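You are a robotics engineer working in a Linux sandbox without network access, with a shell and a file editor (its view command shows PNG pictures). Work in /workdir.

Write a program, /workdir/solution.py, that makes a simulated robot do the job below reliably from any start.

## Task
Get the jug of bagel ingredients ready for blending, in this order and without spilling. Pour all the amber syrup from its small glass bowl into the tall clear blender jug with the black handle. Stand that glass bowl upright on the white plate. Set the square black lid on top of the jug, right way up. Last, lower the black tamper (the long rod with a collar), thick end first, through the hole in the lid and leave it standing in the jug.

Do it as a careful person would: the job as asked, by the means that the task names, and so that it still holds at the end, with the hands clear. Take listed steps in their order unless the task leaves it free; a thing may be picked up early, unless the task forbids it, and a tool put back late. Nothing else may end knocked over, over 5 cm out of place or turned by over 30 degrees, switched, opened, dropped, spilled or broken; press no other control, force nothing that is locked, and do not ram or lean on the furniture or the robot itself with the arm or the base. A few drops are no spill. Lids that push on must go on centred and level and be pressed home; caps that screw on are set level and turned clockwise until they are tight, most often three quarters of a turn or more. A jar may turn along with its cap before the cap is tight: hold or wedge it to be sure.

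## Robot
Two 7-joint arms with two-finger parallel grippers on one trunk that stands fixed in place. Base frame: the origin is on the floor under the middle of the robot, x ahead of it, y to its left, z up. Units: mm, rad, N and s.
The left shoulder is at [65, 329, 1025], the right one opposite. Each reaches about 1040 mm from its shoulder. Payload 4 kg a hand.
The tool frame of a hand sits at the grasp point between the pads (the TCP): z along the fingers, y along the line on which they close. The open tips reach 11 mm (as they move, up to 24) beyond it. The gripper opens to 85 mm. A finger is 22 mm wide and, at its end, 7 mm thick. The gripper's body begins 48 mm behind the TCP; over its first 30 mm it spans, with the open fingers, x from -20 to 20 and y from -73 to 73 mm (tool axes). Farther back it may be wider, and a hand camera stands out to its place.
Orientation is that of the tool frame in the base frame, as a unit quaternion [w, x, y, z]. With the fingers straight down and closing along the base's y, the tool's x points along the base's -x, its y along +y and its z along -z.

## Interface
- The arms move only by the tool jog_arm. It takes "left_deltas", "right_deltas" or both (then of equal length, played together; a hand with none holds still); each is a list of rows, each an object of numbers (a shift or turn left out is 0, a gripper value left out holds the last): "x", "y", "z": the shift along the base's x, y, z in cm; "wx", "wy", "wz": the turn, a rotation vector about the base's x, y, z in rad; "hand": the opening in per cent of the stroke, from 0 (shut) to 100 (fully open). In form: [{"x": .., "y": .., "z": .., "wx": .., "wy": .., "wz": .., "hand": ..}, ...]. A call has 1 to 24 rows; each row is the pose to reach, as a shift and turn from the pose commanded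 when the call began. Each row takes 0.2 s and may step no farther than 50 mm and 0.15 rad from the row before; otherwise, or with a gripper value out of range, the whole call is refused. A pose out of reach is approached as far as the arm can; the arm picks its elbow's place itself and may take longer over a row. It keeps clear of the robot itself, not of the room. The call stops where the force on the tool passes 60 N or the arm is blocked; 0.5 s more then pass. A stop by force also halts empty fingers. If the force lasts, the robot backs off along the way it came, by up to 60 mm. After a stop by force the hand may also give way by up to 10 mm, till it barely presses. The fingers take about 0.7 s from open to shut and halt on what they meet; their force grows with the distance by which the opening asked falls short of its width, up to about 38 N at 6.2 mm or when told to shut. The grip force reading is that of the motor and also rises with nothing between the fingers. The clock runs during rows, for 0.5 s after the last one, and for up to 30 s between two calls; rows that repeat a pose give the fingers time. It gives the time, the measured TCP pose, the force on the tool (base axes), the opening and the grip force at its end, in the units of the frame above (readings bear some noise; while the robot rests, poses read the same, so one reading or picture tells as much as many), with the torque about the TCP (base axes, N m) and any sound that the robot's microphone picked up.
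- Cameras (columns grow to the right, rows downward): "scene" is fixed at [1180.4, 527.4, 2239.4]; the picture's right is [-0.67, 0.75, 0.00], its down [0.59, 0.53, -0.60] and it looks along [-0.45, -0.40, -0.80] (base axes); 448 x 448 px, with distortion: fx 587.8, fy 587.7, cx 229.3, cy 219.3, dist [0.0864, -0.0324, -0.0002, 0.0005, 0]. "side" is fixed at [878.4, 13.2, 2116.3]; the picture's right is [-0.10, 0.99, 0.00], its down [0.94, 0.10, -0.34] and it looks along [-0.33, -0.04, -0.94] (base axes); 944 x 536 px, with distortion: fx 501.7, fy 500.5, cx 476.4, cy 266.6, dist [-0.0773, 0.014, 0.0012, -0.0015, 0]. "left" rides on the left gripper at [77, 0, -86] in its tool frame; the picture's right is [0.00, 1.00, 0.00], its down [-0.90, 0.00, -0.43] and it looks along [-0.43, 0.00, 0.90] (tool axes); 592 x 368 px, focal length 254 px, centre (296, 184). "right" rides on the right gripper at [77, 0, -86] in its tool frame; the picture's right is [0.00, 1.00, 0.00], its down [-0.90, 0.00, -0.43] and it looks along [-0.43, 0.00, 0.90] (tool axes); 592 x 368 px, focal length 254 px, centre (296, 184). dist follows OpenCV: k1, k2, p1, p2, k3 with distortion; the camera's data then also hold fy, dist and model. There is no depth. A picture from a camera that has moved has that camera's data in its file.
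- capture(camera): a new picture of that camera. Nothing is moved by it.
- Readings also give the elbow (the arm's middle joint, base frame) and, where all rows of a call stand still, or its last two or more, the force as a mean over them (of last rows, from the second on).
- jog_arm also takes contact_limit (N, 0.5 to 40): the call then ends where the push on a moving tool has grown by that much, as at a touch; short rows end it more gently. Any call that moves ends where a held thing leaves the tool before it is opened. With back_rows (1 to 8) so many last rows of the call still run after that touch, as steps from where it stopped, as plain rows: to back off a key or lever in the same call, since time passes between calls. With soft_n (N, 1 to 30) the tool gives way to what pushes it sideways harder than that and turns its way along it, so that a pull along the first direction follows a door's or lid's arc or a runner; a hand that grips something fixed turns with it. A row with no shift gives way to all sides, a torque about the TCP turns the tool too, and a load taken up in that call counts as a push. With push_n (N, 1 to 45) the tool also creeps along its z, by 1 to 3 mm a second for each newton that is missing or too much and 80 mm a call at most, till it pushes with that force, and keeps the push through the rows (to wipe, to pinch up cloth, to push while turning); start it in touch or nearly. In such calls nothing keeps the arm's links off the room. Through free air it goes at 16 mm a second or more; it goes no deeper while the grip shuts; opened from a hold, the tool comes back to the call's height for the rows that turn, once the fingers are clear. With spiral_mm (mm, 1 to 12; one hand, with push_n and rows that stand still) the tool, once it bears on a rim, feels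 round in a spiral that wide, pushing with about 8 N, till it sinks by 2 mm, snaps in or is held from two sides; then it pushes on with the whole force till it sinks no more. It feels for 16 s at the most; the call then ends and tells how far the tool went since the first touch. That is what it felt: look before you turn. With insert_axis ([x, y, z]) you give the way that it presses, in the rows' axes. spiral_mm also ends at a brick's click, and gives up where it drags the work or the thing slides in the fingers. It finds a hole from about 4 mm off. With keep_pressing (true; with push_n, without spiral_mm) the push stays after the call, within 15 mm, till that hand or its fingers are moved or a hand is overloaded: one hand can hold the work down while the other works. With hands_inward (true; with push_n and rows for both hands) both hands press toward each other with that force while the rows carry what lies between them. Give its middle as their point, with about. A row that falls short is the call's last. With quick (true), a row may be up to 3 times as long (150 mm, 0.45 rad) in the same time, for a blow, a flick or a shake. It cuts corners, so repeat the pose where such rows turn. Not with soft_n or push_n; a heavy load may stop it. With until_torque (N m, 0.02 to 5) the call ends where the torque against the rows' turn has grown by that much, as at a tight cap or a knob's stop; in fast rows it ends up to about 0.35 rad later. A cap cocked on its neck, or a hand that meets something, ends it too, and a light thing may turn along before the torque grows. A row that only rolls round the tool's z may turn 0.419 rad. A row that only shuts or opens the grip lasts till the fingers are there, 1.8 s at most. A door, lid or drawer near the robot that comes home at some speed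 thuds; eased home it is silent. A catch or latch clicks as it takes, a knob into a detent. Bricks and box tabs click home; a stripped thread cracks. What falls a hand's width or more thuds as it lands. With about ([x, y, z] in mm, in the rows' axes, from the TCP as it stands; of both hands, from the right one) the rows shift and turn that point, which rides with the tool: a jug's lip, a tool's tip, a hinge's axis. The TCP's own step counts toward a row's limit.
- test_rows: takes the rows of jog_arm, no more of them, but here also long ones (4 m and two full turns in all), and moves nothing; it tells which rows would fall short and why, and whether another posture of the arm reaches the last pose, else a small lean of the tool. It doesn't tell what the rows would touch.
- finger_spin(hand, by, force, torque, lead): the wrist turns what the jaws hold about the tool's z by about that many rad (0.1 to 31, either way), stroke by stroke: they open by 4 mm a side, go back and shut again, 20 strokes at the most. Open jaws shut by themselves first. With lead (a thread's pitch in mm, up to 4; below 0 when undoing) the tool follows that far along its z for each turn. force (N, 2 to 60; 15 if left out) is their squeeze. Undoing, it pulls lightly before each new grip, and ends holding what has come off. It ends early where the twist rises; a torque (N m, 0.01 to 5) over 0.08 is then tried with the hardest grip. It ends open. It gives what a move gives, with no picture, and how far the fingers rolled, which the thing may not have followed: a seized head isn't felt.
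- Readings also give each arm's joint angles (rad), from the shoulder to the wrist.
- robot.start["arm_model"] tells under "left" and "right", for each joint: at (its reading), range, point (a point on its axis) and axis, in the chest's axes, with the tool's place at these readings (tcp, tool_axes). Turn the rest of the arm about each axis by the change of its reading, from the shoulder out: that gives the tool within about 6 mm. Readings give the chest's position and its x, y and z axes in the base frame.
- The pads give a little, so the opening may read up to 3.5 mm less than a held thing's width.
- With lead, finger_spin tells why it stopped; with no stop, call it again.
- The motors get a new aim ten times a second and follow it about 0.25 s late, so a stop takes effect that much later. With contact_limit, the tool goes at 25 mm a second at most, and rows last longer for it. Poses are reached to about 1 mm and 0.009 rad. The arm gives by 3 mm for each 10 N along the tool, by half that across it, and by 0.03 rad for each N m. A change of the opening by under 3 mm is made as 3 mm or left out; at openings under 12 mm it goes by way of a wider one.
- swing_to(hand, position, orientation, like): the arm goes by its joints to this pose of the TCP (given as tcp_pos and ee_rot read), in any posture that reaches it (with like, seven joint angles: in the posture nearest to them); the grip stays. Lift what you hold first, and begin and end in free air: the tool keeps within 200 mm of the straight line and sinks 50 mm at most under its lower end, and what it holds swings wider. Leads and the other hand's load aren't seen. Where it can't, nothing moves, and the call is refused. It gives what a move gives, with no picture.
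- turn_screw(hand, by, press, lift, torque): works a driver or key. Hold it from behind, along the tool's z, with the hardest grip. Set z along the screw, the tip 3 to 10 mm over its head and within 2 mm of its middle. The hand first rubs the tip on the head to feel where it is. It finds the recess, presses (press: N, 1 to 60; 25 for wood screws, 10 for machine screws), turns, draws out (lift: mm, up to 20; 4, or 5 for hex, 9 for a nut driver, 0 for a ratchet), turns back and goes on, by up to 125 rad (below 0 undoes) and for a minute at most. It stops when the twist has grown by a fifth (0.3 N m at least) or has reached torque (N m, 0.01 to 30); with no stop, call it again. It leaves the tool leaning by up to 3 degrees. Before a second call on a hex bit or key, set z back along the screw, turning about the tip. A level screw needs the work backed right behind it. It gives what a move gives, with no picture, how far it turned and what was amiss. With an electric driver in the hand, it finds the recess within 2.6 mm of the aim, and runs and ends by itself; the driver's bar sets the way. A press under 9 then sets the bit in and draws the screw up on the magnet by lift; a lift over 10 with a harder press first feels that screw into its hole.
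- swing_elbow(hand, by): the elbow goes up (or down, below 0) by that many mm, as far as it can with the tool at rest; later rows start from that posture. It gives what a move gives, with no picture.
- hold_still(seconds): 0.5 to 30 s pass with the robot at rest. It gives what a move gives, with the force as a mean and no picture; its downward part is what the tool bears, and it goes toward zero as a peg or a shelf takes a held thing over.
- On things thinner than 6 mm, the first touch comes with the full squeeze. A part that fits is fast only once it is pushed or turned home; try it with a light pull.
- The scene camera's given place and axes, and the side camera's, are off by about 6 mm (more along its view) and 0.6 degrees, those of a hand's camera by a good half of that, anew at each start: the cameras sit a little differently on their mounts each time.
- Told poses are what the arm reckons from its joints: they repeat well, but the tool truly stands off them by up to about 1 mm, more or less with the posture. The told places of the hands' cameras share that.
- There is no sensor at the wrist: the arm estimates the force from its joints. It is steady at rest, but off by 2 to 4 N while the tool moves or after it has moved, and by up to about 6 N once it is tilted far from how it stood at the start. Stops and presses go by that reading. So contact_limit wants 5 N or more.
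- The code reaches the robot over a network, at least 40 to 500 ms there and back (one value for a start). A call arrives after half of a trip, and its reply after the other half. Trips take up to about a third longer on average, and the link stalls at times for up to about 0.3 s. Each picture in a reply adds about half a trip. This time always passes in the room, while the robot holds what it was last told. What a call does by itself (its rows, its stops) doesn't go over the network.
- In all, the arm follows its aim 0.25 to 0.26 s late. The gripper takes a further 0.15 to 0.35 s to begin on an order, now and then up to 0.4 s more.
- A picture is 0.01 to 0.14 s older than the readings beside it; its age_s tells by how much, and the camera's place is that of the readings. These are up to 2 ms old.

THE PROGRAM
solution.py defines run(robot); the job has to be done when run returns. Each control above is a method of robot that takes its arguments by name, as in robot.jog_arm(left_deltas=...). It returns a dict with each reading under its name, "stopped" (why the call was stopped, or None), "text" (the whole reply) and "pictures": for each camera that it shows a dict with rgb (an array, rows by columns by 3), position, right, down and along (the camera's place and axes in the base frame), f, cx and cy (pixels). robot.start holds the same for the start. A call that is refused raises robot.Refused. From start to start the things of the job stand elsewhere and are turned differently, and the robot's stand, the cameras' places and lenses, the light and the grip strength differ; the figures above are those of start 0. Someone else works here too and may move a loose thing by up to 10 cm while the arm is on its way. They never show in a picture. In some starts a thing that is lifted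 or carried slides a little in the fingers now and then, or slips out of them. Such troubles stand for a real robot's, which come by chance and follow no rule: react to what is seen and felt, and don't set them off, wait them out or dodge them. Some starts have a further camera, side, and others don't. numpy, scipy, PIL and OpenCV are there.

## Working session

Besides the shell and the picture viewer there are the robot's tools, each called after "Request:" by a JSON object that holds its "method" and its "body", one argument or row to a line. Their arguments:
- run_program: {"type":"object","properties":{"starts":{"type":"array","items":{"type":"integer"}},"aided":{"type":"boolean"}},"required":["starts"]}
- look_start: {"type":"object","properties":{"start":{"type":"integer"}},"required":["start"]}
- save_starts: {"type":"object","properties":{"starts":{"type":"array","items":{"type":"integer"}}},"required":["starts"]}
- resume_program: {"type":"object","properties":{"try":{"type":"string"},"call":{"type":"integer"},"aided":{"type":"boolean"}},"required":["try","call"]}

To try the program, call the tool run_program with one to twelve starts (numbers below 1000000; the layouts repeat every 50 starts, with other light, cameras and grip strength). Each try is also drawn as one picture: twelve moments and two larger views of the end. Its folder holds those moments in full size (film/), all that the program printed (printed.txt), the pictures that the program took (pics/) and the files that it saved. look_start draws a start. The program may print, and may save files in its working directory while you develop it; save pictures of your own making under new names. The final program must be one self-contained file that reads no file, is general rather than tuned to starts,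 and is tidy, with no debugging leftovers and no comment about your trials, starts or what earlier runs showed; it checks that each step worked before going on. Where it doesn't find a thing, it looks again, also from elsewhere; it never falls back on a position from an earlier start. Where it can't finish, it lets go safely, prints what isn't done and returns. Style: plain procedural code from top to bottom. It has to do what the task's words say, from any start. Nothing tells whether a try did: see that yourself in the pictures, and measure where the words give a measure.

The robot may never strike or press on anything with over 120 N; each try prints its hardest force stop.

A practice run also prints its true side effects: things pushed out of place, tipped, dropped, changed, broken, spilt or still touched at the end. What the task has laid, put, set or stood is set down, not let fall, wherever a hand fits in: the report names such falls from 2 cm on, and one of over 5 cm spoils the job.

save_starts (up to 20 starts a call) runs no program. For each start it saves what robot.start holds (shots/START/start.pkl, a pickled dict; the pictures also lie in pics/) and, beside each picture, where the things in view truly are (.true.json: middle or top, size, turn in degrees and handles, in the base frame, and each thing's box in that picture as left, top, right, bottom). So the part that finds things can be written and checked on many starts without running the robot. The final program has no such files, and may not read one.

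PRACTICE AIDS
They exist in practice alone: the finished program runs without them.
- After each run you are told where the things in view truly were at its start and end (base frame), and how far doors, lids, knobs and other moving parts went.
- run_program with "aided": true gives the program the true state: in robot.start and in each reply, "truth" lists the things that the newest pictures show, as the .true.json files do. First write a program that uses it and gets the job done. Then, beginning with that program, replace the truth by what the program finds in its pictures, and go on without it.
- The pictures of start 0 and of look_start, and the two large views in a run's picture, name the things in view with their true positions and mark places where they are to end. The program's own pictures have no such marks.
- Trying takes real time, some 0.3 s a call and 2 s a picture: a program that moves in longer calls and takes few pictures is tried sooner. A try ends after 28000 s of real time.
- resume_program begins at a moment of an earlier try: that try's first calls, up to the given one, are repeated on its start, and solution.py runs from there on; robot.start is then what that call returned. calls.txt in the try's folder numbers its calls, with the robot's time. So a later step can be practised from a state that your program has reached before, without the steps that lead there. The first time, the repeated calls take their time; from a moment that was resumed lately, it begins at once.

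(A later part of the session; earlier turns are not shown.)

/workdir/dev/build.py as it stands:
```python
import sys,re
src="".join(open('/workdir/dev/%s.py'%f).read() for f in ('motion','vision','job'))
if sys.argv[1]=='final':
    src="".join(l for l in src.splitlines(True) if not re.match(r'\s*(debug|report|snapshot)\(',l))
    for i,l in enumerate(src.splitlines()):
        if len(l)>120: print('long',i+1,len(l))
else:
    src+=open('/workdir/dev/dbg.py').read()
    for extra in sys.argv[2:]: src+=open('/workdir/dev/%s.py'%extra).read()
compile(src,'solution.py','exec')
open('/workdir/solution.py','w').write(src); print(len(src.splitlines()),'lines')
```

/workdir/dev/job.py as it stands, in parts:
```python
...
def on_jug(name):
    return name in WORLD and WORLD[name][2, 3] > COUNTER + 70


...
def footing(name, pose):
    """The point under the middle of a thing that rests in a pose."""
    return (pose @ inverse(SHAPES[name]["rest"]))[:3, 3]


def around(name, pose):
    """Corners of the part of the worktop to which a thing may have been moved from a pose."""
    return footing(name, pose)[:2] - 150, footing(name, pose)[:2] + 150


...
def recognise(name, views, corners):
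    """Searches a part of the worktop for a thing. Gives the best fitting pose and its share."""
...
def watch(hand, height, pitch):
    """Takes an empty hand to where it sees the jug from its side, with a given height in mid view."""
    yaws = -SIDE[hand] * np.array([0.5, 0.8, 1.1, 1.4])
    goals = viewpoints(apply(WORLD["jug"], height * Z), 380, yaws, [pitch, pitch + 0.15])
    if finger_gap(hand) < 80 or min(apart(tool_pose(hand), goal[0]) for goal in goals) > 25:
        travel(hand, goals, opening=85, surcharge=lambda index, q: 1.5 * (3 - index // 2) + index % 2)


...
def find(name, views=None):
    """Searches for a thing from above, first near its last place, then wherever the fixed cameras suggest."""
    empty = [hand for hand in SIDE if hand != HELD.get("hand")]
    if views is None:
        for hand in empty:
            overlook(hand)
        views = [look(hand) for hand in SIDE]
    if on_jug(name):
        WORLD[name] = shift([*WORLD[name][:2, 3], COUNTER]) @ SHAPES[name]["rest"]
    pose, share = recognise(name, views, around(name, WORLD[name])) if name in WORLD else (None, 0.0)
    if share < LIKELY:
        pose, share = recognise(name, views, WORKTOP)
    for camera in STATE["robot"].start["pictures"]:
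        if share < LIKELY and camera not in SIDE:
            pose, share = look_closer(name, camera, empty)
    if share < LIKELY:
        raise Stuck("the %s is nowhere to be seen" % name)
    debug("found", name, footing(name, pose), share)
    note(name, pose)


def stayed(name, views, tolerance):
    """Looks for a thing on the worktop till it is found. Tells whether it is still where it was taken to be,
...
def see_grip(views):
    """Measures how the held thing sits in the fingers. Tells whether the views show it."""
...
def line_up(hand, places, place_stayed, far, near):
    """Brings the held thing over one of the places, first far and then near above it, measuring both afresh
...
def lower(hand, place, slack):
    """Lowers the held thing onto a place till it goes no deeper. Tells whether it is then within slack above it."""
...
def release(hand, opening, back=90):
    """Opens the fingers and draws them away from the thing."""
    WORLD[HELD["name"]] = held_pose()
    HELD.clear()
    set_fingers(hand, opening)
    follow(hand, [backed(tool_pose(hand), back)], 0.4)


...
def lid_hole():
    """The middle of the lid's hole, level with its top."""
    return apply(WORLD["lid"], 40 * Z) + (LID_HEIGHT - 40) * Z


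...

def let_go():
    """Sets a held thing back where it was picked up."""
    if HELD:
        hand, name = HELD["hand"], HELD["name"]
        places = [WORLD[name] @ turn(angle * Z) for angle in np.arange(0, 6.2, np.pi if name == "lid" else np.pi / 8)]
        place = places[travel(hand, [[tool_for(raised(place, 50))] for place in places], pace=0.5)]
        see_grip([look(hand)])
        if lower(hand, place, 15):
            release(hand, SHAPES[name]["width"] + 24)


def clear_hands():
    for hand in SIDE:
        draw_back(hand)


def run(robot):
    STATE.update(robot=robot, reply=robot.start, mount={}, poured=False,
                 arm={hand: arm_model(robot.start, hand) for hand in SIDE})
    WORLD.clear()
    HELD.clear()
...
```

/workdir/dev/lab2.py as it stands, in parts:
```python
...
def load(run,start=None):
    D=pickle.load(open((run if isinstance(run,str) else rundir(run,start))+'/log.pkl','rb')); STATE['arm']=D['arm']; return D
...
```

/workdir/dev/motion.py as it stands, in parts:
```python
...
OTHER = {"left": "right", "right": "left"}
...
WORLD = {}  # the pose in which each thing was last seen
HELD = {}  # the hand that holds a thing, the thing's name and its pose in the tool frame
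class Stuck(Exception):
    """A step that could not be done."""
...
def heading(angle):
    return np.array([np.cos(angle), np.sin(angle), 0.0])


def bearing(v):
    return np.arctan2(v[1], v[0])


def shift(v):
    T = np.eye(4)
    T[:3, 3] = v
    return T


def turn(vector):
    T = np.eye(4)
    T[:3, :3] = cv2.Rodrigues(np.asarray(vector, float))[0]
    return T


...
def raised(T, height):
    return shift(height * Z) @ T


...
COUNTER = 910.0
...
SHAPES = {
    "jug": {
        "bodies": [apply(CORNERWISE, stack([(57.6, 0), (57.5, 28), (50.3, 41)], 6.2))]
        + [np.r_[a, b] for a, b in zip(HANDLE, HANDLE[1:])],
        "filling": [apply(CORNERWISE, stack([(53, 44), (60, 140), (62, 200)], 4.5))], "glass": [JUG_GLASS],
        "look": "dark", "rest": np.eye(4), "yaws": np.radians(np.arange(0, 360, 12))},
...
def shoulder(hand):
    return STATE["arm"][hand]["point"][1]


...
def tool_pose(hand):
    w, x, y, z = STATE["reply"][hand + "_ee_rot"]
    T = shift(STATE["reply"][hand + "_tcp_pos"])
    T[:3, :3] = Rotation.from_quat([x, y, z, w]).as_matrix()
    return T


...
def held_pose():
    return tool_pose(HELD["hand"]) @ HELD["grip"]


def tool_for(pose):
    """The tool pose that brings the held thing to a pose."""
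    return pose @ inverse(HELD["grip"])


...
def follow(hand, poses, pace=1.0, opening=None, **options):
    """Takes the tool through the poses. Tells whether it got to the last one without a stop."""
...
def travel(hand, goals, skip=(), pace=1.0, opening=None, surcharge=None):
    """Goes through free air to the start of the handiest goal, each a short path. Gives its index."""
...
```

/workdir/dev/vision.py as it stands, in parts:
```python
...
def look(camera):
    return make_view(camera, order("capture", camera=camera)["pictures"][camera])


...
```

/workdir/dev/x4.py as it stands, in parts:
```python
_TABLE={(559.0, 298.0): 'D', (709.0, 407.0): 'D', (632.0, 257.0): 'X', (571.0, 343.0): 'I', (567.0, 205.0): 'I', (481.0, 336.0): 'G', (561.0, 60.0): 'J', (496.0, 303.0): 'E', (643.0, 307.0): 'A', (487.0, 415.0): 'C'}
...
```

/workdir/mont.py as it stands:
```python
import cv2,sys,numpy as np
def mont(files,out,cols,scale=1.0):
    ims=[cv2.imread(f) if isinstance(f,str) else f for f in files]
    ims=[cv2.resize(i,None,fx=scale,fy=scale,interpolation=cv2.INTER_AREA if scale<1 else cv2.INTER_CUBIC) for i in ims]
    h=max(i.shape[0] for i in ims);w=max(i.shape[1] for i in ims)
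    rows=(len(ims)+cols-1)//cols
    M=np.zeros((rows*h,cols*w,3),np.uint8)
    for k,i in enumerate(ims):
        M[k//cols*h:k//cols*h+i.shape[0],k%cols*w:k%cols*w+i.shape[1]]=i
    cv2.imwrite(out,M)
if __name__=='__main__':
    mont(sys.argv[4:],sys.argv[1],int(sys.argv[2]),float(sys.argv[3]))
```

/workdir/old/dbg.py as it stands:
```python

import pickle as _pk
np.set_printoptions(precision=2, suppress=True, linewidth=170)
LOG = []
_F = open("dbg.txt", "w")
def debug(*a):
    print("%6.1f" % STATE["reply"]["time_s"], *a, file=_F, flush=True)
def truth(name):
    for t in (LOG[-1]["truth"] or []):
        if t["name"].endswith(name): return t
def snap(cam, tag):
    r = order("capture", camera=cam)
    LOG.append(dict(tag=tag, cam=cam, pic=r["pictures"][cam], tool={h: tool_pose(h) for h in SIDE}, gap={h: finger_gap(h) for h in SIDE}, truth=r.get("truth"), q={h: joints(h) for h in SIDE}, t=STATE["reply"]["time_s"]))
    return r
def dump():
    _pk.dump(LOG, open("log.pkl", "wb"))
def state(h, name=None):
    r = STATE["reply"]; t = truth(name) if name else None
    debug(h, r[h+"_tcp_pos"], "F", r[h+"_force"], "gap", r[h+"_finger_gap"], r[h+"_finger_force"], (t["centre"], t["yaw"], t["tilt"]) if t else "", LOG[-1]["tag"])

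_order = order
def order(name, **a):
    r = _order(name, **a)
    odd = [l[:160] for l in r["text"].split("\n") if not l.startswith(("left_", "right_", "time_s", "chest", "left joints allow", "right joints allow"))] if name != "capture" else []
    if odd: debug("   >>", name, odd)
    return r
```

```bash
cd /workdir && cat dev/vision.py && cat dev/dbg.py && cat dev/mk.sh && cat dev/mkx4.py && ls dev && ls | head -50
```

```text
# ---------------------------------------------------------------- pictures

def project(view, points):
    local = (np.asarray(points, float) - view["pose"][:3, 3]) @ view["pose"][:3, :3]
    return (local[..., :2] / np.maximum(local[..., 2:], 5)) * view["K"].diagonal()[:2] + view["K"][:2, 2]


def onto_level(view, pixels, z):
    """Where the rays through pixels meet the level plane at height z."""
    rays = np.c_[pixels, np.ones(len(pixels))] @ (view["pose"][:3, :3] @ inverse(view["K"])).T
    return view["pose"][:3, 3] + rays * (z - view["pose"][2, 3]) / rays[:, 2:]


def sample(image, pixels):
    maps = np.clip(pixels, -50, 5000).astype(np.float32).reshape(-1, pixels.shape[-2], 2)
    values = cv2.remap(image, maps, None, cv2.INTER_LINEAR)
    return values.reshape(pixels.shape[:-1] + image.shape[2:])


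def cover(view, points, grow):
    """Marks the pixels of a convex body, and some around them, as not free."""
    ahead = (points - view["pose"][:3, 3]) @ view["pose"][:3, 2] > 15
    if ahead.sum() >= 3:
        hull = cv2.convexHull(np.rint(project(view, points[ahead])).astype(np.int32))
        cv2.fillConvexPoly(view["free"], hull, 0)
        cv2.polylines(view["free"], [hull], True, 0, 2 * grow)


def gripper_bodies(gap):
    """Convex bodies, in the tool frame, that cover the fingers and the palm."""
    tip = 24.5 - 13.5 * (gap / 85) ** 2.4
    bodies = [np.r_[block((-22, 22), (-45, 45), (-48,)), block((-36, 36), (-45, 45), (-100,))]]
    for side in (1, -1):
        inner = side * gap / 2
        root = block((-15, 15), (inner, inner + side * 24), (tip - 40,))
        bodies.append(np.r_[block((-11, 11), (inner, inner + side * 8), (tip,)), root])
        bodies.append(np.r_[root, block((-20, 20), (side * 8, side * 70), (-70,)),
                            block((-15, 15), (side * (64 + gap / 8),), (-45,))])
    return bodies


def hide_robot(view):
    """Marks the parts of a view that the robot covers."""
    for hand in SIDE:
        for body in gripper_bodies(finger_gap(hand)):
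            cover(view, apply(tool_pose(hand), body), 3)
        if hand != view["camera"]:
            centres, radii = arm_balls(hand, joints(hand)[None])
            for centre, radius in list(zip(centres[0], radii))[:-5]:
                cover(view, ball(centre, radius), 2)


def hide_others(view, name, pose=None):
    """A copy of a view that leaves out where other things cover a thing or blend with it."""
    if name == "bowl" == HELD.get("name"):
        return view
    view = dict(view, free=view["free"].copy())
    eye = view["pose"][:2, 3]
    for other, place in WORLD.items():
        place = held_pose() if other == HELD.get("name") else place
        if other != name and SHAPES[other]["look"] == "dark":
            for body in SHAPES[other]["bodies"]:
                cover(view, apply(place, body), 2)
        if other == "jug" != name and (pose is None or pose[2, 3] < COUNTER + 150
                                       and np.linalg.norm(place[:2, 3] - eye) < np.linalg.norm(pose[:2, 3] - eye)):
            cover(view, apply(place, JUG_GLASS), 1)
        if other == "bowl" != name and other == HELD.get("name"):
            cover(view, apply(place, BOWL_GLASS), 2)
    return view


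def add_colours(view):
    """Adds maps of how dark, white, amber and greenish each pixel is, as compared with the worktop."""
    x, y = np.meshgrid(np.arange(540, 900, 20), np.arange(-500, 500, 20))
    pixels = project(view, np.stack([x, y, np.full_like(x, COUNTER)], axis=-1))
    smooth = cv2.medianBlur(view["rgb"], 3).astype(np.float32)
    blurred = cv2.blur(smooth, (7, 7))
    lit = view["free"] & (blurred.mean(axis=2) >= 0.6 * np.percentile(view["grey"], 75))
    colours = sample(blurred, pixels)[sample(lit, pixels) > 0]
    tint = np.maximum(np.median(colours if len(colours) > 30 else blurred[lit > 0], axis=0), 60)
    red, green, blue = np.moveaxis(smooth / tint, 2, 0)
    grey, hue = (red + green + blue) / 3, (green - blue) / np.maximum(red - blue, 0.05)
    view["shade"] = tint.mean()
    view["dark"] = np.clip((0.72 - grey) / 0.2, 0, 1)
    view["white"] = np.clip((np.minimum(red, blue) - 1.1) / 0.15, 0, 1)
    view["amber"] = np.clip((red - blue - 0.25) / 0.3, 0, 1) * np.clip(2 - np.abs(hue - 0.61) / 0.08, 0, 1)
    view["tinge"] = (green - red) / np.maximum(grey, 0.5)
    view["greenish"] = np.clip(cv2.blur(view["tinge"], (5, 5)) / 0.04 - 0.4, 0, 1)


def remounted(view, error):
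    return dict(view, pose=view["pose"] @ shift(error[:3]) @ turn(error[3:]))


def make_view(camera, picture):
    """A picture without distortion, with its camera's pose, its colour maps and its free parts."""
    rgb = np.ascontiguousarray(picture["rgb"])
    K = np.array([[picture["f"], 0, picture["cx"]], [0, picture.get("fy", picture["f"]), picture["cy"]], [0, 0, 1]])
    if "dist" in picture:
        rgb = cv2.undistort(rgb, K, np.array(picture["dist"], float))
    pose = shift(picture["position"])
    pose[:3, :3] = Rotation.from_matrix(np.array([picture[k] for k in ("right", "down", "along")]).T).as_matrix()
    view = {"camera": camera, "rgb": rgb, "K": K, "pose": pose, "free": rgb.any(axis=2).astype(np.uint8),
            "grey": cv2.GaussianBlur(rgb.astype(np.float32).mean(axis=2), (0, 0), 0.6)}
    view = remounted(view, STATE["mount"].get(camera, np.zeros(6)))
    hide_robot(view)
    add_colours(view)
    return view


def look(camera):
    return make_view(camera, order("capture", camera=camera)["pictures"][camera])


# ---------------------------------------------------------------- hand camera calibration

def worktop_matches(first, second):
    """Pixel pairs of two views that show the same spots of the speckled worktop."""
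    cell, half, reach = 1.5, 12, 14
    x, y = np.meshgrid(np.arange(380, 1000, cell), np.arange(-800, 800, cell), indexing="ij")
    grid = np.stack([x, y, np.full_like(x, COUNTER)], axis=-1)
    tops, seen = [], np.ones(x.shape, np.uint8)
    for view in (first, second):
        pixels = project(view, grid)
        tops.append(sample(view["grey"], pixels))
        seen &= sample(view["free"], pixels) & (np.linalg.norm(grid - view["pose"][:3, 3], axis=-1) < 600)
    seen = cv2.erode(seen, np.ones((37, 37), np.uint8), borderValue=0)
    pairs, wide = [], half + reach
    for i, j in wide + 14 * np.argwhere(seen[wide:-wide:14, wide:-wide:14]):
        patch = tops[0][i - half:i + half + 1, j - half:j + half + 1]
        score = cv2.matchTemplate(tops[1][i - wide:i + wide + 1, j - wide:j + wide + 1], patch, cv2.TM_CCOEFF_NORMED)
        r, c = np.unravel_index(score.argmax(), score.shape)
        if score[r, c] < 0.6 or min(r, c) == 0 or max(r, c) == 2 * reach:
            continue
        down, across = score[r - 1:r + 2, c], score[r, c - 1:c + 2]
        sharp = np.array([2 * s[1] - s[0] - s[2] for s in (down, across)])
        if sharp.min() > 0.04:
            moved = np.array([r, c]) - reach + np.array([s[2] - s[0] for s in (down, across)]) / (2 * sharp)
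            pairs.append(np.r_[project(first, grid[i, j]), project(second, grid[i, j] + cell * np.r_[moved, 0])])
    return np.array(pairs).reshape(-1, 4)


def fit_mount(views):
    """The error of a hand camera's mount that makes its views of the worktop agree."""
    def corrected(mount):
        return [remounted(view, mount) for view in views]

    def misfit(mount):
        now = corrected(mount)
        gaps = np.concatenate([onto_level(now[i], pairs[:, :2], COUNTER) - onto_level(now[j], pairs[:, 2:], COUNTER)
                               for i, j, pairs in matches])
        return np.r_[gaps[:, :2].ravel(), mount[:3] / 8, mount[3:] / 0.004]

    mount = np.zeros(6)
    for _ in range(2):
        now = corrected(mount)
        matches = [(i, j, worktop_matches(now[i], now[j])) for i in range(len(now)) for j in range(i)]
        result = least_squares(misfit, mount, loss="cauchy", f_scale=0.6, x_scale=[1] * 3 + [0.003] * 3)
        mount = result.x
    return mount, np.count_nonzero(np.abs(result.fun) < 0.8) // 2


# ---------------------------------------------------------------- fitting outlines

def outline(view, pose, shape, screens):
    """Points of a shape that lie on its outline, unless behind a screen, and their outward normals in the view."""
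    hulls, points, normals, owner = [], [], [], []
    for k, body in enumerate(shape["bodies"] + screens):
        pixels = project(view, apply(pose, body))
        corners = cv2.convexHull(pixels.astype(np.float32), returnPoints=False)[:, 0]
        if len(corners) < 3:
            continue
        corners = np.r_[corners, corners[0]]
        edges = np.diff(pixels[corners], axis=0)
        outward = unit(np.c_[edges[:, 1], -edges[:, 0]])
        hulls.append((k, outward, (outward * pixels[corners[:-1]]).sum(axis=1)))
        if k < len(shape["bodies"]):
            run = np.r_[0, np.cumsum(np.linalg.norm(edges, axis=1))]
            spots = np.arange(1, run[-1], max(2.5, run[-1] / 160))
            points.append(np.stack([np.interp(spots, run, body[corners, i]) for i in range(3)], axis=1))
            normals.append(outward[np.searchsorted(run, spots) - 1])
            owner.append(np.full(len(spots), k))
    if not points:
        return np.zeros((0, 3)), np.zeros((0, 2))
    points, normals, owner = (np.concatenate(a) for a in (points, normals, owner))
    pixels, eye = project(view, apply(pose, points)), apply(inverse(pose), view["pose"][:3, 3])
    keep = points[:, 2] > shape.get("sunk", -1)
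    if "glare" in shape and unit(eye - shape["glare"] * Z)[2] < 0.55:
        keep &= points[:, 2] < shape["glare"]
    for k, outward, offsets in hulls:
        out_beside, out_within = (((pixels + s * normals) @ outward.T - offsets).max(axis=1) > 0 for s in (1.5, -5))
        if k < len(shape["bodies"]):
            keep &= out_beside | (owner == k)
        else:
            keep &= out_beside & out_within | (points[:, :2] @ unit(eye[:2]) > 76)
    return points[keep], normals[keep]


def rim_line(view, pose, shape):
    """Points of a shape's round rim and their outward normals in the view."""
    pixels = project(view, apply(pose, shape["rim"]))
    along = unit(np.roll(pixels, -1, axis=0) - np.roll(pixels, 1, axis=0) + 1e-9)
    normals = np.c_[along[:, 1], -along[:, 0]]
    normals *= np.sign((normals * (pixels - pixels.mean(axis=0))).sum())
    return shape["rim"], normals


def edge_offsets(view, pixels, normals, reach, kind, scale):
    """How far along its normal each pixel is from the edge sought; NaN where there is none."""
    pad = 12
    steps = np.arange(-reach - pad, reach + pad + 1)
    spots = pixels[:, None] + steps[:, None] * normals[:, None]
    along = (normals @ [[0, 1], [-1, 0]])[:, None]
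    image, norm = (view["tinge"], 1) if kind == "greenish" else (view["grey"], view["shade"])
    shades = np.mean([sample(image, spots + s * along) for s in (-1.5, 0, 1.5)], axis=0) / norm

    def over(first, last, how=np.mean):
        return how([shades[:, pad + k:pad + k + 2 * reach + 1] for k in range(first, last + 1)], axis=0)

    if kind == "dark":
        inner, outer = over(-4, -1), over(1, 3)
        broad = np.minimum(outer - inner, 0.45) - 1.5 * np.maximum(np.maximum(inner, over(-7, -4)) - 0.55, 0)
        sharp, least = over(1, 1) - over(-1, -1), 0.12
    elif kind == "white":
        broad = over(-4, -1) - over(1, 3) - 2 * np.abs(over(-7, -5) - over(-4, -2))
        sharp, least = over(-1, -1) - over(1, 1), 0.06
    elif kind == "greenish":
        broad = over(-5, -1) - over(1, 5)
        sharp, least = broad, 0.012
    else:
        core, near, far = np.clip(np.rint(scale * np.array([1.1, 2.1, 3.2])), [0, 2, 3], pad).astype(int)
        flanks = np.maximum(over(-far, -near, np.min), over(near, far, np.min))
        broad = (over(-core, core) + over(-core, core, np.min)) / 2 - flanks
        sharp, least = over(-core, core) - over(-far, -near) / 2 - over(near, far) / 2, 0.015
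    rows = np.arange(len(pixels))
    best = (broad - least / 3 * np.abs(steps[pad:-pad]) / reach).argmax(axis=1)
    around = np.clip(best[:, None] + np.arange(-2, 3), 0, 2 * reach)
    weights = np.maximum(sharp[rows[:, None], around], 0) ** 3 + 1e-12
    return np.where(broad[rows, best] > least, (weights * around).sum(axis=1) / weights.sum(axis=1) - reach, np.nan)


def measure(view, pose, shape, reach):
    """Outline points of a shape, their normals, the offsets to the edges seen (else NaN) and their noise in pixels."""
    if "rim" in shape:
        points, normals = rim_line(view, pose, shape)
    else:
        points, normals = outline(view, pose, shape, shape.get("glass", []))
    ahead = (apply(pose, points) - view["pose"][:3, 3]) @ view["pose"][:3, 2]
    pixels = project(view, apply(pose, points))
    keep = (ahead > 20) & (sample(view["free"], pixels + 1.5 * normals) > 0) if len(points) else ahead > 20
    if not keep.any():
        return points[keep], normals[keep], np.zeros(0), np.zeros(0)
    scales = view["K"][0, 0] / ahead[keep]
    scale = np.median(scales)
    steps = int(np.clip(round(reach * scale), 3, 50))
    offsets = edge_offsets(view, pixels[keep], normals[keep], steps, "rim" if "rim" in shape else shape["look"], scale)
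    return points[keep], normals[keep], offsets, np.hypot(0.55, shape.get("vague", 0.4) * scales)


def fit_pose(views, start, shape, frame, spread, reach):
    """Moves a shape onto its edges in the views, by about spread (mm and rad) along and about the axes of a frame.

    Gives the pose and the share of the visible outline that then lies on an edge."""
    spread, change, within = np.array(spread, float), np.zeros(6), inverse(frame) @ start

    def posed(change):
        return frame @ shift(change[:3] * spread[:3]) @ turn(change[3:] * spread[3:]) @ within

    for span in np.maximum(reach * np.array([1, 1, 0.7, 0.5, 0.3, 0.2]), 2.5):
        slopes, misses, worths, pose = [], [], [], posed(change)
        for view in views:
            points, normals, offsets, noise = measure(view, pose, shape, span)
            seen = np.isfinite(offsets)
            pixels = project(view, apply(pose, points[seen]))
            moved = [project(view, apply(posed(change + d), points[seen])) - pixels for d in 1e-3 * np.eye(6)]
            slopes.append(((np.array(moved) * normals[seen]).sum(axis=-1) / noise[seen]).T / 1e-3)
            misses.append((offsets / noise)[seen])
            worths.append(np.full(seen.sum(), 30 / max(seen.sum(), 60)))
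        slopes, misses, worths = (np.concatenate(a) for a in (slopes, misses, worths))
        if len(misses) < 12:
            return start, 0.0
        step = np.zeros(6)
        for _ in range(8):
            left = misses - slopes @ step
            weighted = slopes.T * worths / (max(1.5 * np.median(np.abs(left)), 1) ** 2 + left ** 2)
            step = np.linalg.solve(weighted @ slopes + np.eye(6), weighted @ misses - change)
        change = change + step
    pose = posed(change)
    hits = np.concatenate([np.abs(offsets) < 2.5 * noise
                           for _, _, offsets, noise in (measure(view, pose, shape, 2.5) for view in views)])
    return pose, hits.sum() / max(len(hits), 40)


# ---------------------------------------------------------------- searching the worktop

def search(views, shape, low, high, count=4):
    """The likeliest poses, with their scores, of a shape that rests between two corners (x, y)."""
    cell, step = 150, 10
    offsets = block(*[np.arange(step / 2 - cell / 2, cell / 2, step)] * 2, [0])
    cells = block(*[np.arange(a + cell / 2, b + cell / 2, cell) for a, b in zip(low, high)], [COUNTER])
    size = np.abs(np.concatenate([apply(shape["rest"], body) for body in shape["bodies"]])).max(axis=0)
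    found = []
    for centre in cells:
        space = centre + block(*[np.linspace(-1, 1, 15) * (cell / 2 + 30)] * 2, [min(size[2], 25)])
        seeing = [view for view in views if sample(view["free"], project(view, space)).any()]
        if not any(np.sum(sample(view[shape["look"]], project(view, space)) > 0.5) > 2 for view in seeing):
            continue
        for yaw in shape["yaws"]:
            pose = shift(centre) @ turn(yaw * Z) @ shape["rest"]
            total, weight = np.zeros((2, len(offsets)))
            for view in seeing:
                points, normals = outline(view, pose, shape, shape.get("filling", []))
                depth = (centre - view["pose"][:3, 3]) @ view["pose"][:3, 2]
                if len(points) < 5 or depth < 60:
                    continue
                pick = np.linspace(0, len(points) - 1, 48).astype(int)
                pixels = project(view, apply(pose, points[pick]) + offsets[:, None])
                across = normals[pick] * max(2, 8 * view["K"][0, 0] / depth)
                free = sample(view["free"], pixels)
                inner, outer = (sample(view[shape["look"]], pixels + s * across) for s in (-1, 1))
                total += (free * inner * (1 - 0.8 * outer)).mean(axis=1)
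                weight += free.mean(axis=1)
            score = total / (weight + 0.3)
            found.append((score.max(), shift(offsets[score.argmax()]) @ pose))
    best = []
    for score, pose in sorted(found, key=lambda entry: -entry[0]):
        if len(best) < count and all(np.abs(apply(pose, size) - apply(other, size)).max() > 45 for _, other in best):
            best.append((score, pose))
    return best


import pickle as _pk, time as _tm, traceback as _tb
np.set_printoptions(precision=2, suppress=True, linewidth=200)
LOG, REPORTS, _TRUTH, _N = [], [], {}, [0]
_F = open("dbg.txt", "w")
_CENTRE = {"jug": [25, 0, 144.5], "lid": [0, 0, 32], "bowl": [0, 0, 25], "plate": [0, 0, 10], "tamper": [0, 0, 147.5]}
def debug(*a):
    a = [x[:18] if isinstance(x, str) and x.startswith("stopped in") else round(float(x), 2) if isinstance(x, float) else x for x in a]
    print("%6.1f #%d" % (STATE["reply"]["time_s"], _N[0]), *a, file=_F, flush=True)
def _state():
    return dict(reply={k: v for k, v in STATE["reply"].items() if k not in ("pictures", "text")}, mount=dict(STATE["mount"]), poured=STATE.get("poured"), world=dict(WORLD), held=dict(HELD))
def report(kind, name, pose, share, views):
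    t = _TRUTH.get(name)
    c = apply(pose, _CENTRE[name])
    extra = ""
    if t and STATE["reply"]["time_s"] - t[0] < 8:
        t = t[1]
        extra = "e%s t%.0f/%s" % ((c - t["centre"]).round(1), np.degrees(tilt_of(pose)), t["tilt"])
        if name in ("jug", "lid"):
            extra += " y%.1f" % ((np.degrees(bearing(pose[:3, 0])) + 135 * (name == "jug") - t["yaw"] + 90) % 180 - 90)
    debug(name, c.round(0), "%.2f" % share, [v.get("index") for v in views], extra)
    REPORTS.append(dict(kind=kind, name=name, pose=pose, share=share, views=[v.get("index") for v in views], n=_N[0], **_state()))
def snapshot(hand):
    look(hand)
_order, _make_view, _run = order, make_view, run
def order(name, **a):
    _N[0] += 1
    r = _order(name, **a)
    for t in r.get("truth") or []:
        k = t["name"].split()[-1]
        if "size" in t and t["name"] in ("glass syrup bowl", "blender jug", "side plate", "blender lid", "blender tamper"):
            old = _TRUTH.get(k)
            if old and k != HELD.get("name") and np.linalg.norm(np.array(old[1]["centre"]) - t["centre"]) > 4:
                debug("   TRUE MOVE", k, old[1]["centre"], t["centre"], t["yaw"], t["tilt"])
            _TRUTH[k] = (STATE["reply"]["time_s"], t)
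    odd = [l[:200] for l in r["text"].split("\n") if not l.startswith(("left_", "right_", "time_s", "chest", "left joints allow", "right joints allow"))] if name != "capture" else []
    odd = [l[:22] + l[l.find(":"):][:45] if l.startswith("stopped in") else l for l in odd]
    if odd: debug("   >>", name, odd)
    return r
def make_view(camera, picture):
    v = _make_view(camera, picture)
    v["index"] = len(LOG)
    LOG.append(dict(cam=camera, pic=picture, n=_N[0], truth={k: t[1] for k, t in _TRUTH.items()}, **_state()))
    return v
def run(robot):
    t = _tm.process_time()
    try:
        _run(robot)
    except Exception:
        print(_tb.format_exc())
    debug("end, cpu %.0f" % (_tm.process_time() - t))
    _pk.dump(dict(log=LOG, reports=REPORTS, arm=STATE["arm"]), open("log.pkl", "wb"))
export OMP_NUM_THREADS=1 OPENBLAS_NUM_THREADS=1; (python dev/mock.py "range(0,160,2)" > /tmp/o1 2>&1 & python dev/mock.py "range(1,160,2)" > /tmp/o2 2>&1; wait); cat /tmp/o1 /tmp/o2 | paste - - | sed 's/  */ /g; s/ 2 2 1 2 2 1//; s/Not done: //; s/, .*(/ (/' | cut -c1-150 | awk '!/Done.*margin 0.[2-9]/ && !/Done.*margin 0.1[0-9]/'; grep -c Done /tmp/o1 /tmp/o2
# mkx4.py start:scenario ... -> dev/x4.py (fault injection, dev only)
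import sys,json,glob
table={}
for a in sys.argv[1:]:
    s,sc=a.split(':')
    for f in glob.glob('/workdir/shots/%d/pics/*.true.json'%(int(s)%50)):
        for t in json.load(open(f))['things']:
            if t['name']=='glass syrup bowl': table[tuple(t['centre'][:2])]=sc
open('/workdir/dev/x4.py','w').write('''
_TABLE=%r
_SC=[None]
_follow,_run2=follow,run
def _drop(hand,wide=55):
    debug("INJECT",_SC[0],held_pose()[:3,3]); _SC[0]=None
    order("jog_arm",**{hand+"_deltas":[{"hand":min(100,finger_gap(hand)/0.85+wide)}]*6})
    order("jog_arm",**{hand+"_deltas":[{"hand":0}]*5})
    debug("  gap",finger_gap(hand))
    feel_grip()
def follow(hand,poses,pace=1.0,opening=None,**o):
    sc=_SC[0]; n=HELD.get("name"); poses=list(poses)
    if sc and n and HELD["hand"]==hand:
        end=poses[-1]@HELD["grip"]; now=held_pose(); lifting=len(poses)==3 and end[2,3]>now[2,3]+50
        if lifting and sc in ("A","B","C") and n=={"A":"lid","B":"tamper","C":"bowl"}[sc]:
            _follow(hand,[raised(tool_pose(hand),{"A":55,"B":45,"C":24}[sc])],0.3); _drop(hand,20 if sc=="C" else 55)
        if sc=="D" and n=="bowl" and STATE["poured"] and end[2,3]<COUNTER+30: _drop(hand,20)
        if sc=="E" and n=="lid" and "contact_limit" in o: _follow(hand,[raised(tool_pose(hand),18)],0.3); _drop(hand,25)
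        if sc=="F" and n=="tamper" and "contact_limit" in o and now[2,3]>1100: _follow(hand,[raised(tool_pose(hand),-120)],0.2); _drop(hand)
        if sc=="G" and n=="tamper" and len(poses)>10:
            _follow(hand,poses[:6],pace); _drop(hand)
        if sc=="I" and n=="lid" and len(poses)>10:
            _follow(hand,poses[:7],pace); _drop(hand,30)
        if sc=="J" and n=="bowl" and STATE["poured"] and len(poses)>10 and now[2,3]>1150:
            _follow(hand,[shift([0,190*SIDE[hand],0])@tool_pose(hand)],0.5)
            _follow(hand,[tool_for(shift([*held_pose()[:2,3],COUNTER+30])@turn(bearing(held_pose()[:3,0])*Z))],0.5); _drop(hand,20)
    return _follow(hand,poses,pace,opening,**o)
def run(robot):
    for t in robot.start["truth"]:
        if t["name"]=="glass syrup bowl": _SC[0]=_TABLE.get(tuple(t["centre"][:2]))
    _run2(robot)
'''%table)
print(table)
aid.py
an.py
base.py
build.py
cal.py
d.sh
dbg.py
e1.py
e2.py
fitjug.py
fitshape.py
job.py
kin.py
lab.py
lab2.py
mk.sh
mkx4.py
mock.py
motion.py
rep.py
shapes.py
t1.py
t10.py
t11.py
t12.py
t13.py
t14.py
t15.py
t16.py
t17.py
t18.py
t19.py
t2.py
t3.py
t4.py
t5.py
t6.py
t7.py
t8.py
t9.py
ts.py
vision.py
x1.py
x2.py
x3.py
x4.py
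dev
mont.py
old
pics
runs
shots
show.py
solution.py
start0
tab.py
v
```

```bash
cd /workdir && ls runs | tail -30 | tr '\n' ' '; cat dev/d.sh; d=$(ls -d runs/*021*57* runs/*020*57* 2>/dev/null); echo $d; for x in $d; do ls $x; tail -25 $x/dbg.txt | cut -c1-170; cat $x/printed.txt | tail -5; done
```

```text
019_start22 019_start23 019_start24 019_start25 019_start26 019_start27 019_start28 019_start29 019_start30 019_start31 019_start32 020_start1 020_start33 020_start34 020_start35 020_start36 020_start37 020_start38 020_start39 020_start5 021_start57 021_start58 021_start60 021_start61 021_start62 021_start63 021_start64 021_start83 021_start86 021_start87 # d.sh run start [from-pattern] [n lines]
f=$(ls -d /workdir/runs/$(printf %03d $1)_start$2)/dbg.txt
sed -n "/${3:-pouring}/,\$p" $f | grep -v candidate | sed 's/  */ /g; s/\[ /[/g; s/ \]/]/g' | cut -c1-150 | head -${4:-200}
runs/021_start57
calls.txt
dbg.txt
film
film.png
log.pkl
pics
printed.txt
solution.py
 366.5 #208 lid [ 557.  -24. 1238.] 0.65 [76, 77] e[-1.1 -0.4 -6. ] t0/173 y0.3
 366.5 #208 jug [ 536.  -36. 1055.] 0.88 [76, 77] e[ 1.6 -0.9 -0.5] t0/0 y-0.1
 366.5 #208 off [-0.87 -0.57 22.04] [-0.14  0.3   0.36]
 370.5 #210    >> jog_arm ['stopped in row 6 (righ: the force on the tool changed by as much as']
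 371.8 #211 short right stopped in row 6 ( [ 21.42   3.56 -12.52]
 371.8 #211 lowered 17.89 [1.5, -1.2, 4.0]
 373.6 #212    >> jog_arm ['stopped in row 5 (righ: the force on the tool changed by as much as']
 374.9 #213 short right stopped in row 5 ( [ 21.96   2.26 -12.94]
 374.9 #213 lowered 17.66 [0.7, -0.6, 6.0]
 376.4 #215 jug [ 536.  -36. 1055.] 0.88 [78] e[ 1.6 -0.9 -0.5] t0/0 y-0.0
 376.4 #215 travel right 1 4.4 2 4 [ 541.88  -62.95 1285.34]
 376.4 #217 lid [ 559.  -22. 1257.] 0.60 [79, 80] e[-1.5 -1.  -6.5] t0/173 y0.9
 376.4 #217 jug [ 536.  -36. 1055.] 0.88 [79, 80] e[ 1.6 -0.8 -0.5] t0/0 y-0.0
 376.4 #217 off [ 0.42  2.34 40.53] [ 0.13 -0.29 -0.06]
 379.7 #220 lid [ 557.  -24. 1238.] 0.66 [81, 82] e[-1.5 -0.7 -6.7] t0/173 y0.9
 379.7 #220 jug [ 536.  -36. 1055.] 0.88 [81, 82] e[ 1.6 -0.9 -0.5] t0/0 y-0.1
 379.7 #220 off [-0.28  0.34 22.29] [-0.01 -0.21  0.06]
 383.9 #222    >> jog_arm ['stopped in row 6 (righ: the force on the tool changed by as much as']
 385.2 #223 short right stopped in row 6 ( [ 21.94   2.61 -12.91]
 385.2 #223 lowered 17.53 [2.1, -0.1, 5.9]
 387.1 #224    >> jog_arm ['stopped in row 6 (righ: the force on the tool changed by as much as']
 388.4 #225 short right stopped in row 6 ( [ 21.21   2.02 -13.33]
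 388.4 #225 lowered 17.29 [0.5, -0.6, 7.7]
 390.0 #226 travel right 0 127.6 0 2 [ 570.93 -191.53 1019.82]
 390.0 #226 end, cpu 46
Not done: setting the lid on the jug, lowering the tamper through the lid, drawing the hands well back (the lid does not go into the rim).
The thing in hand could not be set down (the right arm finds no clear way).
```

```bash
cd /workdir && cat dev/mock.py; cat dev/an.py; cat dev/lab2.py
```

```text
import sys,pickle,glob,json,time
def debug(*a):
    if VERB: print(*a)
    if a[0]=='travel': COSTS.append(a[3])
    if a[0]=='short': COSTS.append(-1)
def report(*a): pass
def snapshot(*a): pass
for f in ('motion','vision','job'): exec(open('/workdir/dev/%s.py'%f).read())
np.set_printoptions(precision=2,suppress=True,linewidth=170)
src=open('/workdir/old/lab_v2.py').read(); exec(src[src.index('def truth_poses'):src.index('def shot')])
class Robot:
    class Refused(Exception): pass
    def __init__(s,i):
        s.start=pickle.load(open(f'/workdir/shots/{i}/start.pkl','rb')); s.r={k:v for k,v in s.start.items() if k!='pictures'}; s.r['stopped']=None; s.t=0; s.margin=9
    def hold_still(s,seconds): return dict(s.r)
    def jog_arm(s,contact_limit=None,**a):
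        for k,rows in a.items():
            h=k.split('_')[0]; T0=tool_pose(h); q=joints(h)[None]; assert len(rows)<=24; prev=T0
            for r in rows:
                T=turn([r.get(c,0) for c in('wx','wy','wz')])@T0; T[:3,3]=T0[:3,3]+[10*r.get(c,0) for c in 'xyz']
                assert np.linalg.norm(T[:3,3]-prev[:3,3])<=50 and np.linalg.norm(turn_vector(T@inverse(prev)))<=0.15; prev=T
                q,miss=solve(h,q,T[None],4); s.t+=0.2
                lo,hi=STATE['arm'][h]['range'].T; m=np.minimum(q-lo,hi-q)[0]; s.margin=min(s.margin,m.min()); s.at=(len(COSTS)-6,int(m.argmin()+1)) if m.min()==s.margin else s.at
                if 'hand' in r: s.r[h+'_finger_gap']=r['hand']*0.85 or 30
            T=forward(h,q)[0][0]; x,y,z,w=Rotation.from_matrix(T[:3,:3]).as_quat()
            s.r.update({h+'_tcp_pos':T[:3,3],h+'_ee_rot':[w,x,y,z],h+'_joint angles':q[0]})
        return dict(s.r)
    def swing_to(s,hand,position,orientation,like):
        T=shift(position); w,x,y,z=orientation; T[:3,:3]=Rotation.from_quat([x,y,z,w]).as_matrix()
        q,_=solve(hand,np.array(like)[None],T[None],12); s.r.update({hand+'_tcp_pos':position,hand+'_ee_rot':orientation,hand+'_joint angles':q[0]}); return dict(s.r)
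def look(c): return {}
def make_view(*a): return {}
def remounted(*a): return {}
def fit_mount(v): return np.zeros(6),999
def find(n,v=None): WORLD[n]=TRUE[n]
def best_fit(n,v,g,*a): return g[0],1.0
def syrup_left(v): return 0
VERB=len(sys.argv)>3
_plan=plan
def plan(hand,start,q,goals,posts,load=None):
    w,c,qq=_plan(hand,start,q,goals,posts,load)
    if VERB and c.min()>=100 and len(goals)!=4:
        lo,hi=STATE['arm'][hand]['range'].T; others,orad=arm_balls(OTHER[hand],joints(OTHER[hand])[None])
        print({n:T[:3,3] for n,T in WORLD.items()},start[:3,3])
        for way,goal,cc in zip(w,goals,c):
            p=q[None]; o=[]
            for k,T in enumerate([*way,*goal[1:]]):
                p,miss=solve(hand,p,T[None],4); ce,ra=arm_balls(hand,p,load); m=np.minimum(p-lo,hi-p)[0]
                g=[room_left(ce,ra,posts[j:j+1])[0] for j in range(len(posts))]; b=(np.linalg.norm(ce[:,4:,None]-others[0,4:],axis=-1)-orad[4:]-ra[4:,None]).min()-30
                if miss>4 or min(g)<6 or b<6 or m.min()<0.03: o.append('%d:%s'%(k,'j%d'%(m.argmin()+1) if m.min()<0.03 else 'miss' if miss>4 else 'arm' if b<6 else 'post%d(%.0f)'%(np.argmin(g),min(g))))
            print('  ',round(cc),o[:7])
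    return w,c,qq
for i in eval(sys.argv[1]):
    th=[]
    for f in glob.glob(f'/workdir/shots/{i%40}/pics/*.true.json'): th+=json.load(open(f))['things']
    TRUE=truth_poses(th); COSTS=[]; rng=np.random.default_rng(i)
    TRUE['tamper']=shift(apply(TRUE['tamper'],147.5*Z)*[1,1,0]+910*Z)@turn(-1.55*Z)@SHAPES['tamper']['rest']
    TRUE['bowl']=shift(TRUE['bowl'][:3,3])
    if i>=40:
        TRUE['jug']=TRUE['jug']@turn(rng.uniform(0,7)*Z); TRUE['lid']=TRUE['lid']@turn(rng.uniform(0,7)*Z)
    if i>=80:
        while True:
            n=rng.choice(list(TRUE)); T=shift(rng.uniform(50,100)*heading(rng.uniform(0,7)))@TRUE[n]
            R={'jug':105,'lid':90,'bowl':45,'plate':100,'tamper':60}; c=lambda m,T: apply(T,[0,0,205*(m=='tamper')])[:2]
            if c(n,T)[0]>TRUE['plate'][0,3]-310 and all(np.linalg.norm(c(n,T)-c(m,TRUE[m]))>R[n]+R[m] for m in TRUE if m!=n): break
        TRUE[n]=T; print('(%s)'%n,end='')
    r=Robot(i%40); t=time.time(); print(i,end=' '); run(r); print('   %.0fs sim %.0f margin %.2f@%s'%(time.time()-t,r.t,r.margin,'%d:j%d'%r.at),' '.join('%.0f'%c for c in COSTS),flush=True)
# an.py run [run ...]: anomalies in dbg.txt
import sys,glob,re
import numpy as np
for run in sys.argv[1:]:
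  for d in sorted(glob.glob('/workdir/runs/%03d_start*'%int(run)),key=lambda s:int(s.split('start')[-1])):
    out=[];low={};err={};gap=[]
    for l in open(d+'/dbg.txt'):
        l=re.sub(r' +',' ',l.strip()).replace('[ ','[').replace(' ]',']')
        w=l.split(' ',2)
        if len(w)<3: continue
        t,n,r=w
        m=re.match(r'(\w+) \[.*?\] (\d\.\d\d) \[.*?\]( e\[(.*?)\] t(\S+)/(\S+))?',r)
        if m:
            k=m[1]; low[k]=min(low.get(k,1),float(m[2]) if not m[4] or np.linalg.norm(np.array(m[4].split(),float))<15 or float(m[2])>=.5 else 1)
            if m[4] and float(m[2])>=.5:
                e=np.linalg.norm(np.array(m[4].split(),float)); err[k]=max(err.get(k,0),e)
            if float(m[2])<.55 and not (m[4] and np.linalg.norm(np.array(m[4].split(),float))>15): out.append(l)
        elif r.startswith(('TRUE','SLIP','INJ')):
            if r.startswith('TRUE'):
                a,b=[np.array(x.split(','),float) for x in re.findall(r'\[(.*?)\]',r)[:2]]
                if np.linalg.norm(a-b)<8: continue
            out.append(l)
        elif r.startswith('>>') and 'force on the tool changed' not in r: out.append(l)
        elif r.startswith('short') and 'stopped in' not in r: out.append(l)
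        elif r.startswith('off'):
            a,b=[np.array(x.split(),float) for x in re.findall(r'\[(.*?)\]',r)[:2]]
            if np.linalg.norm(a[:2])>10 or np.linalg.norm(b)>3: out.append(l)
        elif r.startswith('syrup left') and float(r.split()[-1])>0.02: out.append(l)
        elif r.startswith('gripped'): gap.append(r.split()[2]+'/'+r.split()[3][:2])
    print(d.split('/')[-1],' '.join('%s %.2f/%.1f'%(k[:2],low[k],err.get(k,0)) for k in low),' '.join(gap))
    for l in out[:14]: print('     ',l[:170])
import sys,pickle,glob,os,json,time
sys.path.insert(0,'/workdir')
from mont import mont
VERB=False
def debug(*a):
    if VERB: print(*a)
def report(*a): pass
def snapshot(*a): pass
for f in ('motion','vision','job'): exec(open('/workdir/dev/%s.py'%f).read())
np.set_printoptions(precision=2,suppress=True,linewidth=170)
CENTRE={"jug":[25,0,144.5],"lid":[0,0,32],"bowl":[0,0,25],"plate":[0,0,10],"tamper":[0,0,147.5]}
def rundir(run,start=None): return sorted(glob.glob('/workdir/runs/%03d_start%s'%(run,'*' if start is None else start)))[0]
def load(run,start=None):
    D=pickle.load(open((run if isinstance(run,str) else rundir(run,start))+'/log.pkl','rb')); STATE['arm']=D['arm']; return D
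def restore(e):
    STATE['poured']=e.get('poured',False); STATE['reply']=e['reply']; STATE['mount']=e['mount']; WORLD.clear(); WORLD.update(e['world']); HELD.clear(); HELD.update(e['held'])
def getview(D,i):
    e=D['log'][i]; STATE['arm']=D['arm']; restore(e)
    STATE['mount']=D['log'][-1]['mount']
    v=make_view(e['cam'],e['pic']); v['truth']=e['truth']; v['index']=i; return v
def overlay(view,pose,shape,sc=2,crop=True,reach=2.5,pad=20):
    im=view['rgb'][...,::-1].copy(); im[view['free']==0]=im[view['free']==0]*0.7+np.array([60,0,0])
    im=cv2.resize(im,None,fx=sc,fy=sc,interpolation=cv2.INTER_CUBIC)
    P,N,off,noise=measure(view,pose,shape,reach); px=project(view,apply(pose,P))
    for p,o,s in zip(px,off,noise):
        cv2.circle(im,tuple(np.rint((p+.5)*sc-.5).astype(int)),1,(0,255,0) if abs(o)<2.5*s else (0,0,255),-1)
    if not len(px): return cv2.resize(im,None,fx=crop/im.shape[1],fy=crop/im.shape[1],interpolation=cv2.INTER_AREA)
    if crop and len(px):
        lo=np.maximum((px.min(0)-pad)*sc,0).astype(int); hi=((px.max(0)+pad)*sc).astype(int); im=im[lo[1]:hi[1],lo[0]:hi[0]]
        f=crop/max(im.shape[:2]) if crop is not True else 1
        im=cv2.resize(im,None,fx=f,fy=f,interpolation=cv2.INTER_AREA)
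    return im
def showrep(D,r,crop=400,sc=3):
    out=[]
    V=[getview(D,i) for i in r['views']]; restore(r)
    for v in V:
        im=overlay(hide_others(v,r['name'],r['pose']),r['pose'],shape_of(r['name'],r['pose']),sc,crop)
        cv2.putText(im,'%d %s %.2f'%(v['index'],r['name'],r['share']),(3,14),0,.5,(0,0,255),1); out.append(im)
    return out
def terr(name,pose,t):
    e=apply(pose,CENTRE[name])-t['centre']; y=(np.degrees(bearing(pose[:3,0]))+135*(name=='jug')-t['yaw']+90)%180-90 if name in('jug','lid') else 0
    return e,np.degrees(tilt_of(pose)),t['tilt'],y
```

```bash
cd /workdir && cp dev/job.py old/job_ctx_prev.py && python - <<'E'
p='dev/job.py'; s=open(p).read()
a=s.index('def let_go():'); b=s.index('def clear_hands():')
s=s[:a]+'''def let_go():
    """Sets the held thing back where it was picked up or, where that is hemmed in, on a free spot close by."""
    hand, name = HELD["hand"], HELD["name"]
    asides = [0 * X] + [reach * heading(angle) for reach in (35, 100, 180) for angle in np.arange(0, 6, np.pi / 3)]
    spins = [turn(angle * Z) for angle in np.arange(0, 6.2, np.pi if name == "lid" else np.pi / 8)]
    for aside in asides:
        places = [shift(aside) @ WORLD[name] @ spin for spin in spins]
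        if on_jug(name) and aside.any():
            places = [raised(place, COUNTER - footing(name, place)[2]) for place in places]
        with suppress(NoWay):
            k = travel(hand, [[tool_for(raised(place, height)) for height in (50, 18)] for place in places], pace=0.5)
            see_grip([look(hand)])
            if lower(hand, places[k], 15):
                release(hand, SHAPES[name]["width"] + 24)
                return
            follow(hand, [raised(tool_pose(hand), 30)], 0.3)
    raise Stuck("there is no free spot for the %s" % name)


'''+s[b:]
s=s.replace('''        try:
            let_go()
        except''','''        try:
            if HELD:
                let_go()
        except''')
open(p,'w').write(s)
E
python - <<'E'
import json,glob
zs={}
for f in glob.glob('/workdir/shots/*/pics/*scene.true.json'):
    for t in json.load(open(f))['things']:
        if 'size' in t: zs.setdefault(t['name'],[]).append((t['centre'][2],*t['size']))
import numpy as np
for k,v in zs.items():
    v=np.array(v); print(k,len(v),v.min(0),v.max(0))
E
```

```text
glass syrup bowl 40 [935.  84.  84.  50.] [935.  84.  84.  50.]
blender jug 40 [1055.  164.  164.  289.] [1055.  164.  164.  289.]
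side plate 40 [920. 200. 197.  20.] [920. 200. 197.  20.]
blender lid 40 [942. 174. 128.  64.] [942. 174. 128.  64.]
blender tamper 40 [944.  80.  80. 295.] [944.  80.  80. 295.]
```

```bash
cd /workdir && python - <<'E'
p='dev/job.py'; s=open(p).read()
a=s.index('def let_go():'); b=s.index('def clear_hands():')
s=s[:a]+'''def let_go():
    """Sets the held thing back where it was picked up or, where that is hemmed in, on a free spot close by."""
    hand, name = HELD["hand"], HELD["name"]
    asides = [0 * X] + [reach * heading(angle) for reach in (35, 100, 200) for angle in np.arange(0, 6, np.pi / 3)]
    for aside in asides:
        places = [shift(aside) @ grounded(name) @ turn(angle * Z) for angle in np.arange(0, 6, np.pi / 8)]
        with suppress(NoWay):
            k = travel(hand, [[tool_for(raised(place, height)) for height in (50, 18)] for place in places], pace=0.5)
            see_grip([look(hand)])
            if lower(hand, places[k], 15):
                release(hand, SHAPES[name]["width"] + 24)
                return
            follow(hand, [raised(tool_pose(hand), 30)], 0.3)
    raise Stuck("there is no free spot for the %s" % name)


'''+s[b:]
s=s.replace('''def around(name, pose):''','''def grounded(name):
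    """The pose in which a thing last rested on the worktop or, for one on the jug, a pose at the jug's foot."""
    return shift([*WORLD[name][:2, 3], COUNTER]) @ SHAPES[name]["rest"] if on_jug(name) else WORLD[name]


def around(name, pose):''')
s=s.replace('''    if on_jug(name):
        WORLD[name] = shift([*WORLD[name][:2, 3], COUNTER]) @ SHAPES[name]["rest"]
    pose, share = recognise(name, views, around(name, WORLD[name])) if name in WORLD else (None, 0.0)
''','''    pose, share = None, 0.0
    if name in WORLD:
        WORLD[name] = grounded(name)
        pose, share = recognise(name, views, around(name, WORLD[name]))
''')
open(p,'w').write(s)
E
cat > dev/x5.py <<'E'

_SC=[None]
_over_jug,_seat_lid,_feed_tamper,_run2=over_jug,seat_lid,feed_tamper,run
def over_jug(hand,shunned):
    r=_over_jug(hand,shunned)
    if _SC[0]=="bowl":
        follow(hand,r[1][:1],0.3); raise Stuck("injected")
    return r
def seat_lid(hand):
    if _SC[0]=="lid":
        watch(OTHER[hand], 250, 1.3)
        line_up(hand, lid_seats, lambda views, tolerance: stayed("jug", views, tolerance), 42, 22); raise Stuck("injected")
    if _SC[0]=="lid2":
        _seat_lid(hand); WORLD["lid"]=held_pose(); follow(hand,[raised(tool_pose(hand),25)],0.3); raise Stuck("injected")
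    _seat_lid(hand)
def feed_tamper(hand):
    if _SC[0]=="tamper": 
        watch(OTHER[hand], 340, 1.5)
        line_up(hand, lambda:[shift(lid_hole()) @ turn(yaw * Z) for yaw in bearing(lid_hole() - shoulder(hand)) + np.arange(-0.6, 0.7, 0.3)], lid_stayed, 40, 12)
        raise Stuck("injected")
    _feed_tamper(hand)
def run(robot):
    for t in robot.start["truth"]:
        if t["name"]=="glass syrup bowl": _SC[0]=_TABLE.get(tuple(t["centre"][:2]))
    _run2(robot)
E
python - <<'E'
import json,glob
table={}
for s,sc in ((0,'bowl'),(2,'lid'),(3,'lid2'),(4,'tamper')):
    for f in glob.glob('/workdir/shots/%d/pics/*.true.json'%s):
        for t in json.load(open(f))['things']:
            if t['name']=='glass syrup bowl': table[tuple(t['centre'][:2])]=sc
open('/workdir/dev/x5.py','a').write('_TABLE=%r\n'%table)
E
python dev/build.py dev x5
```

```text
1458 lines
```

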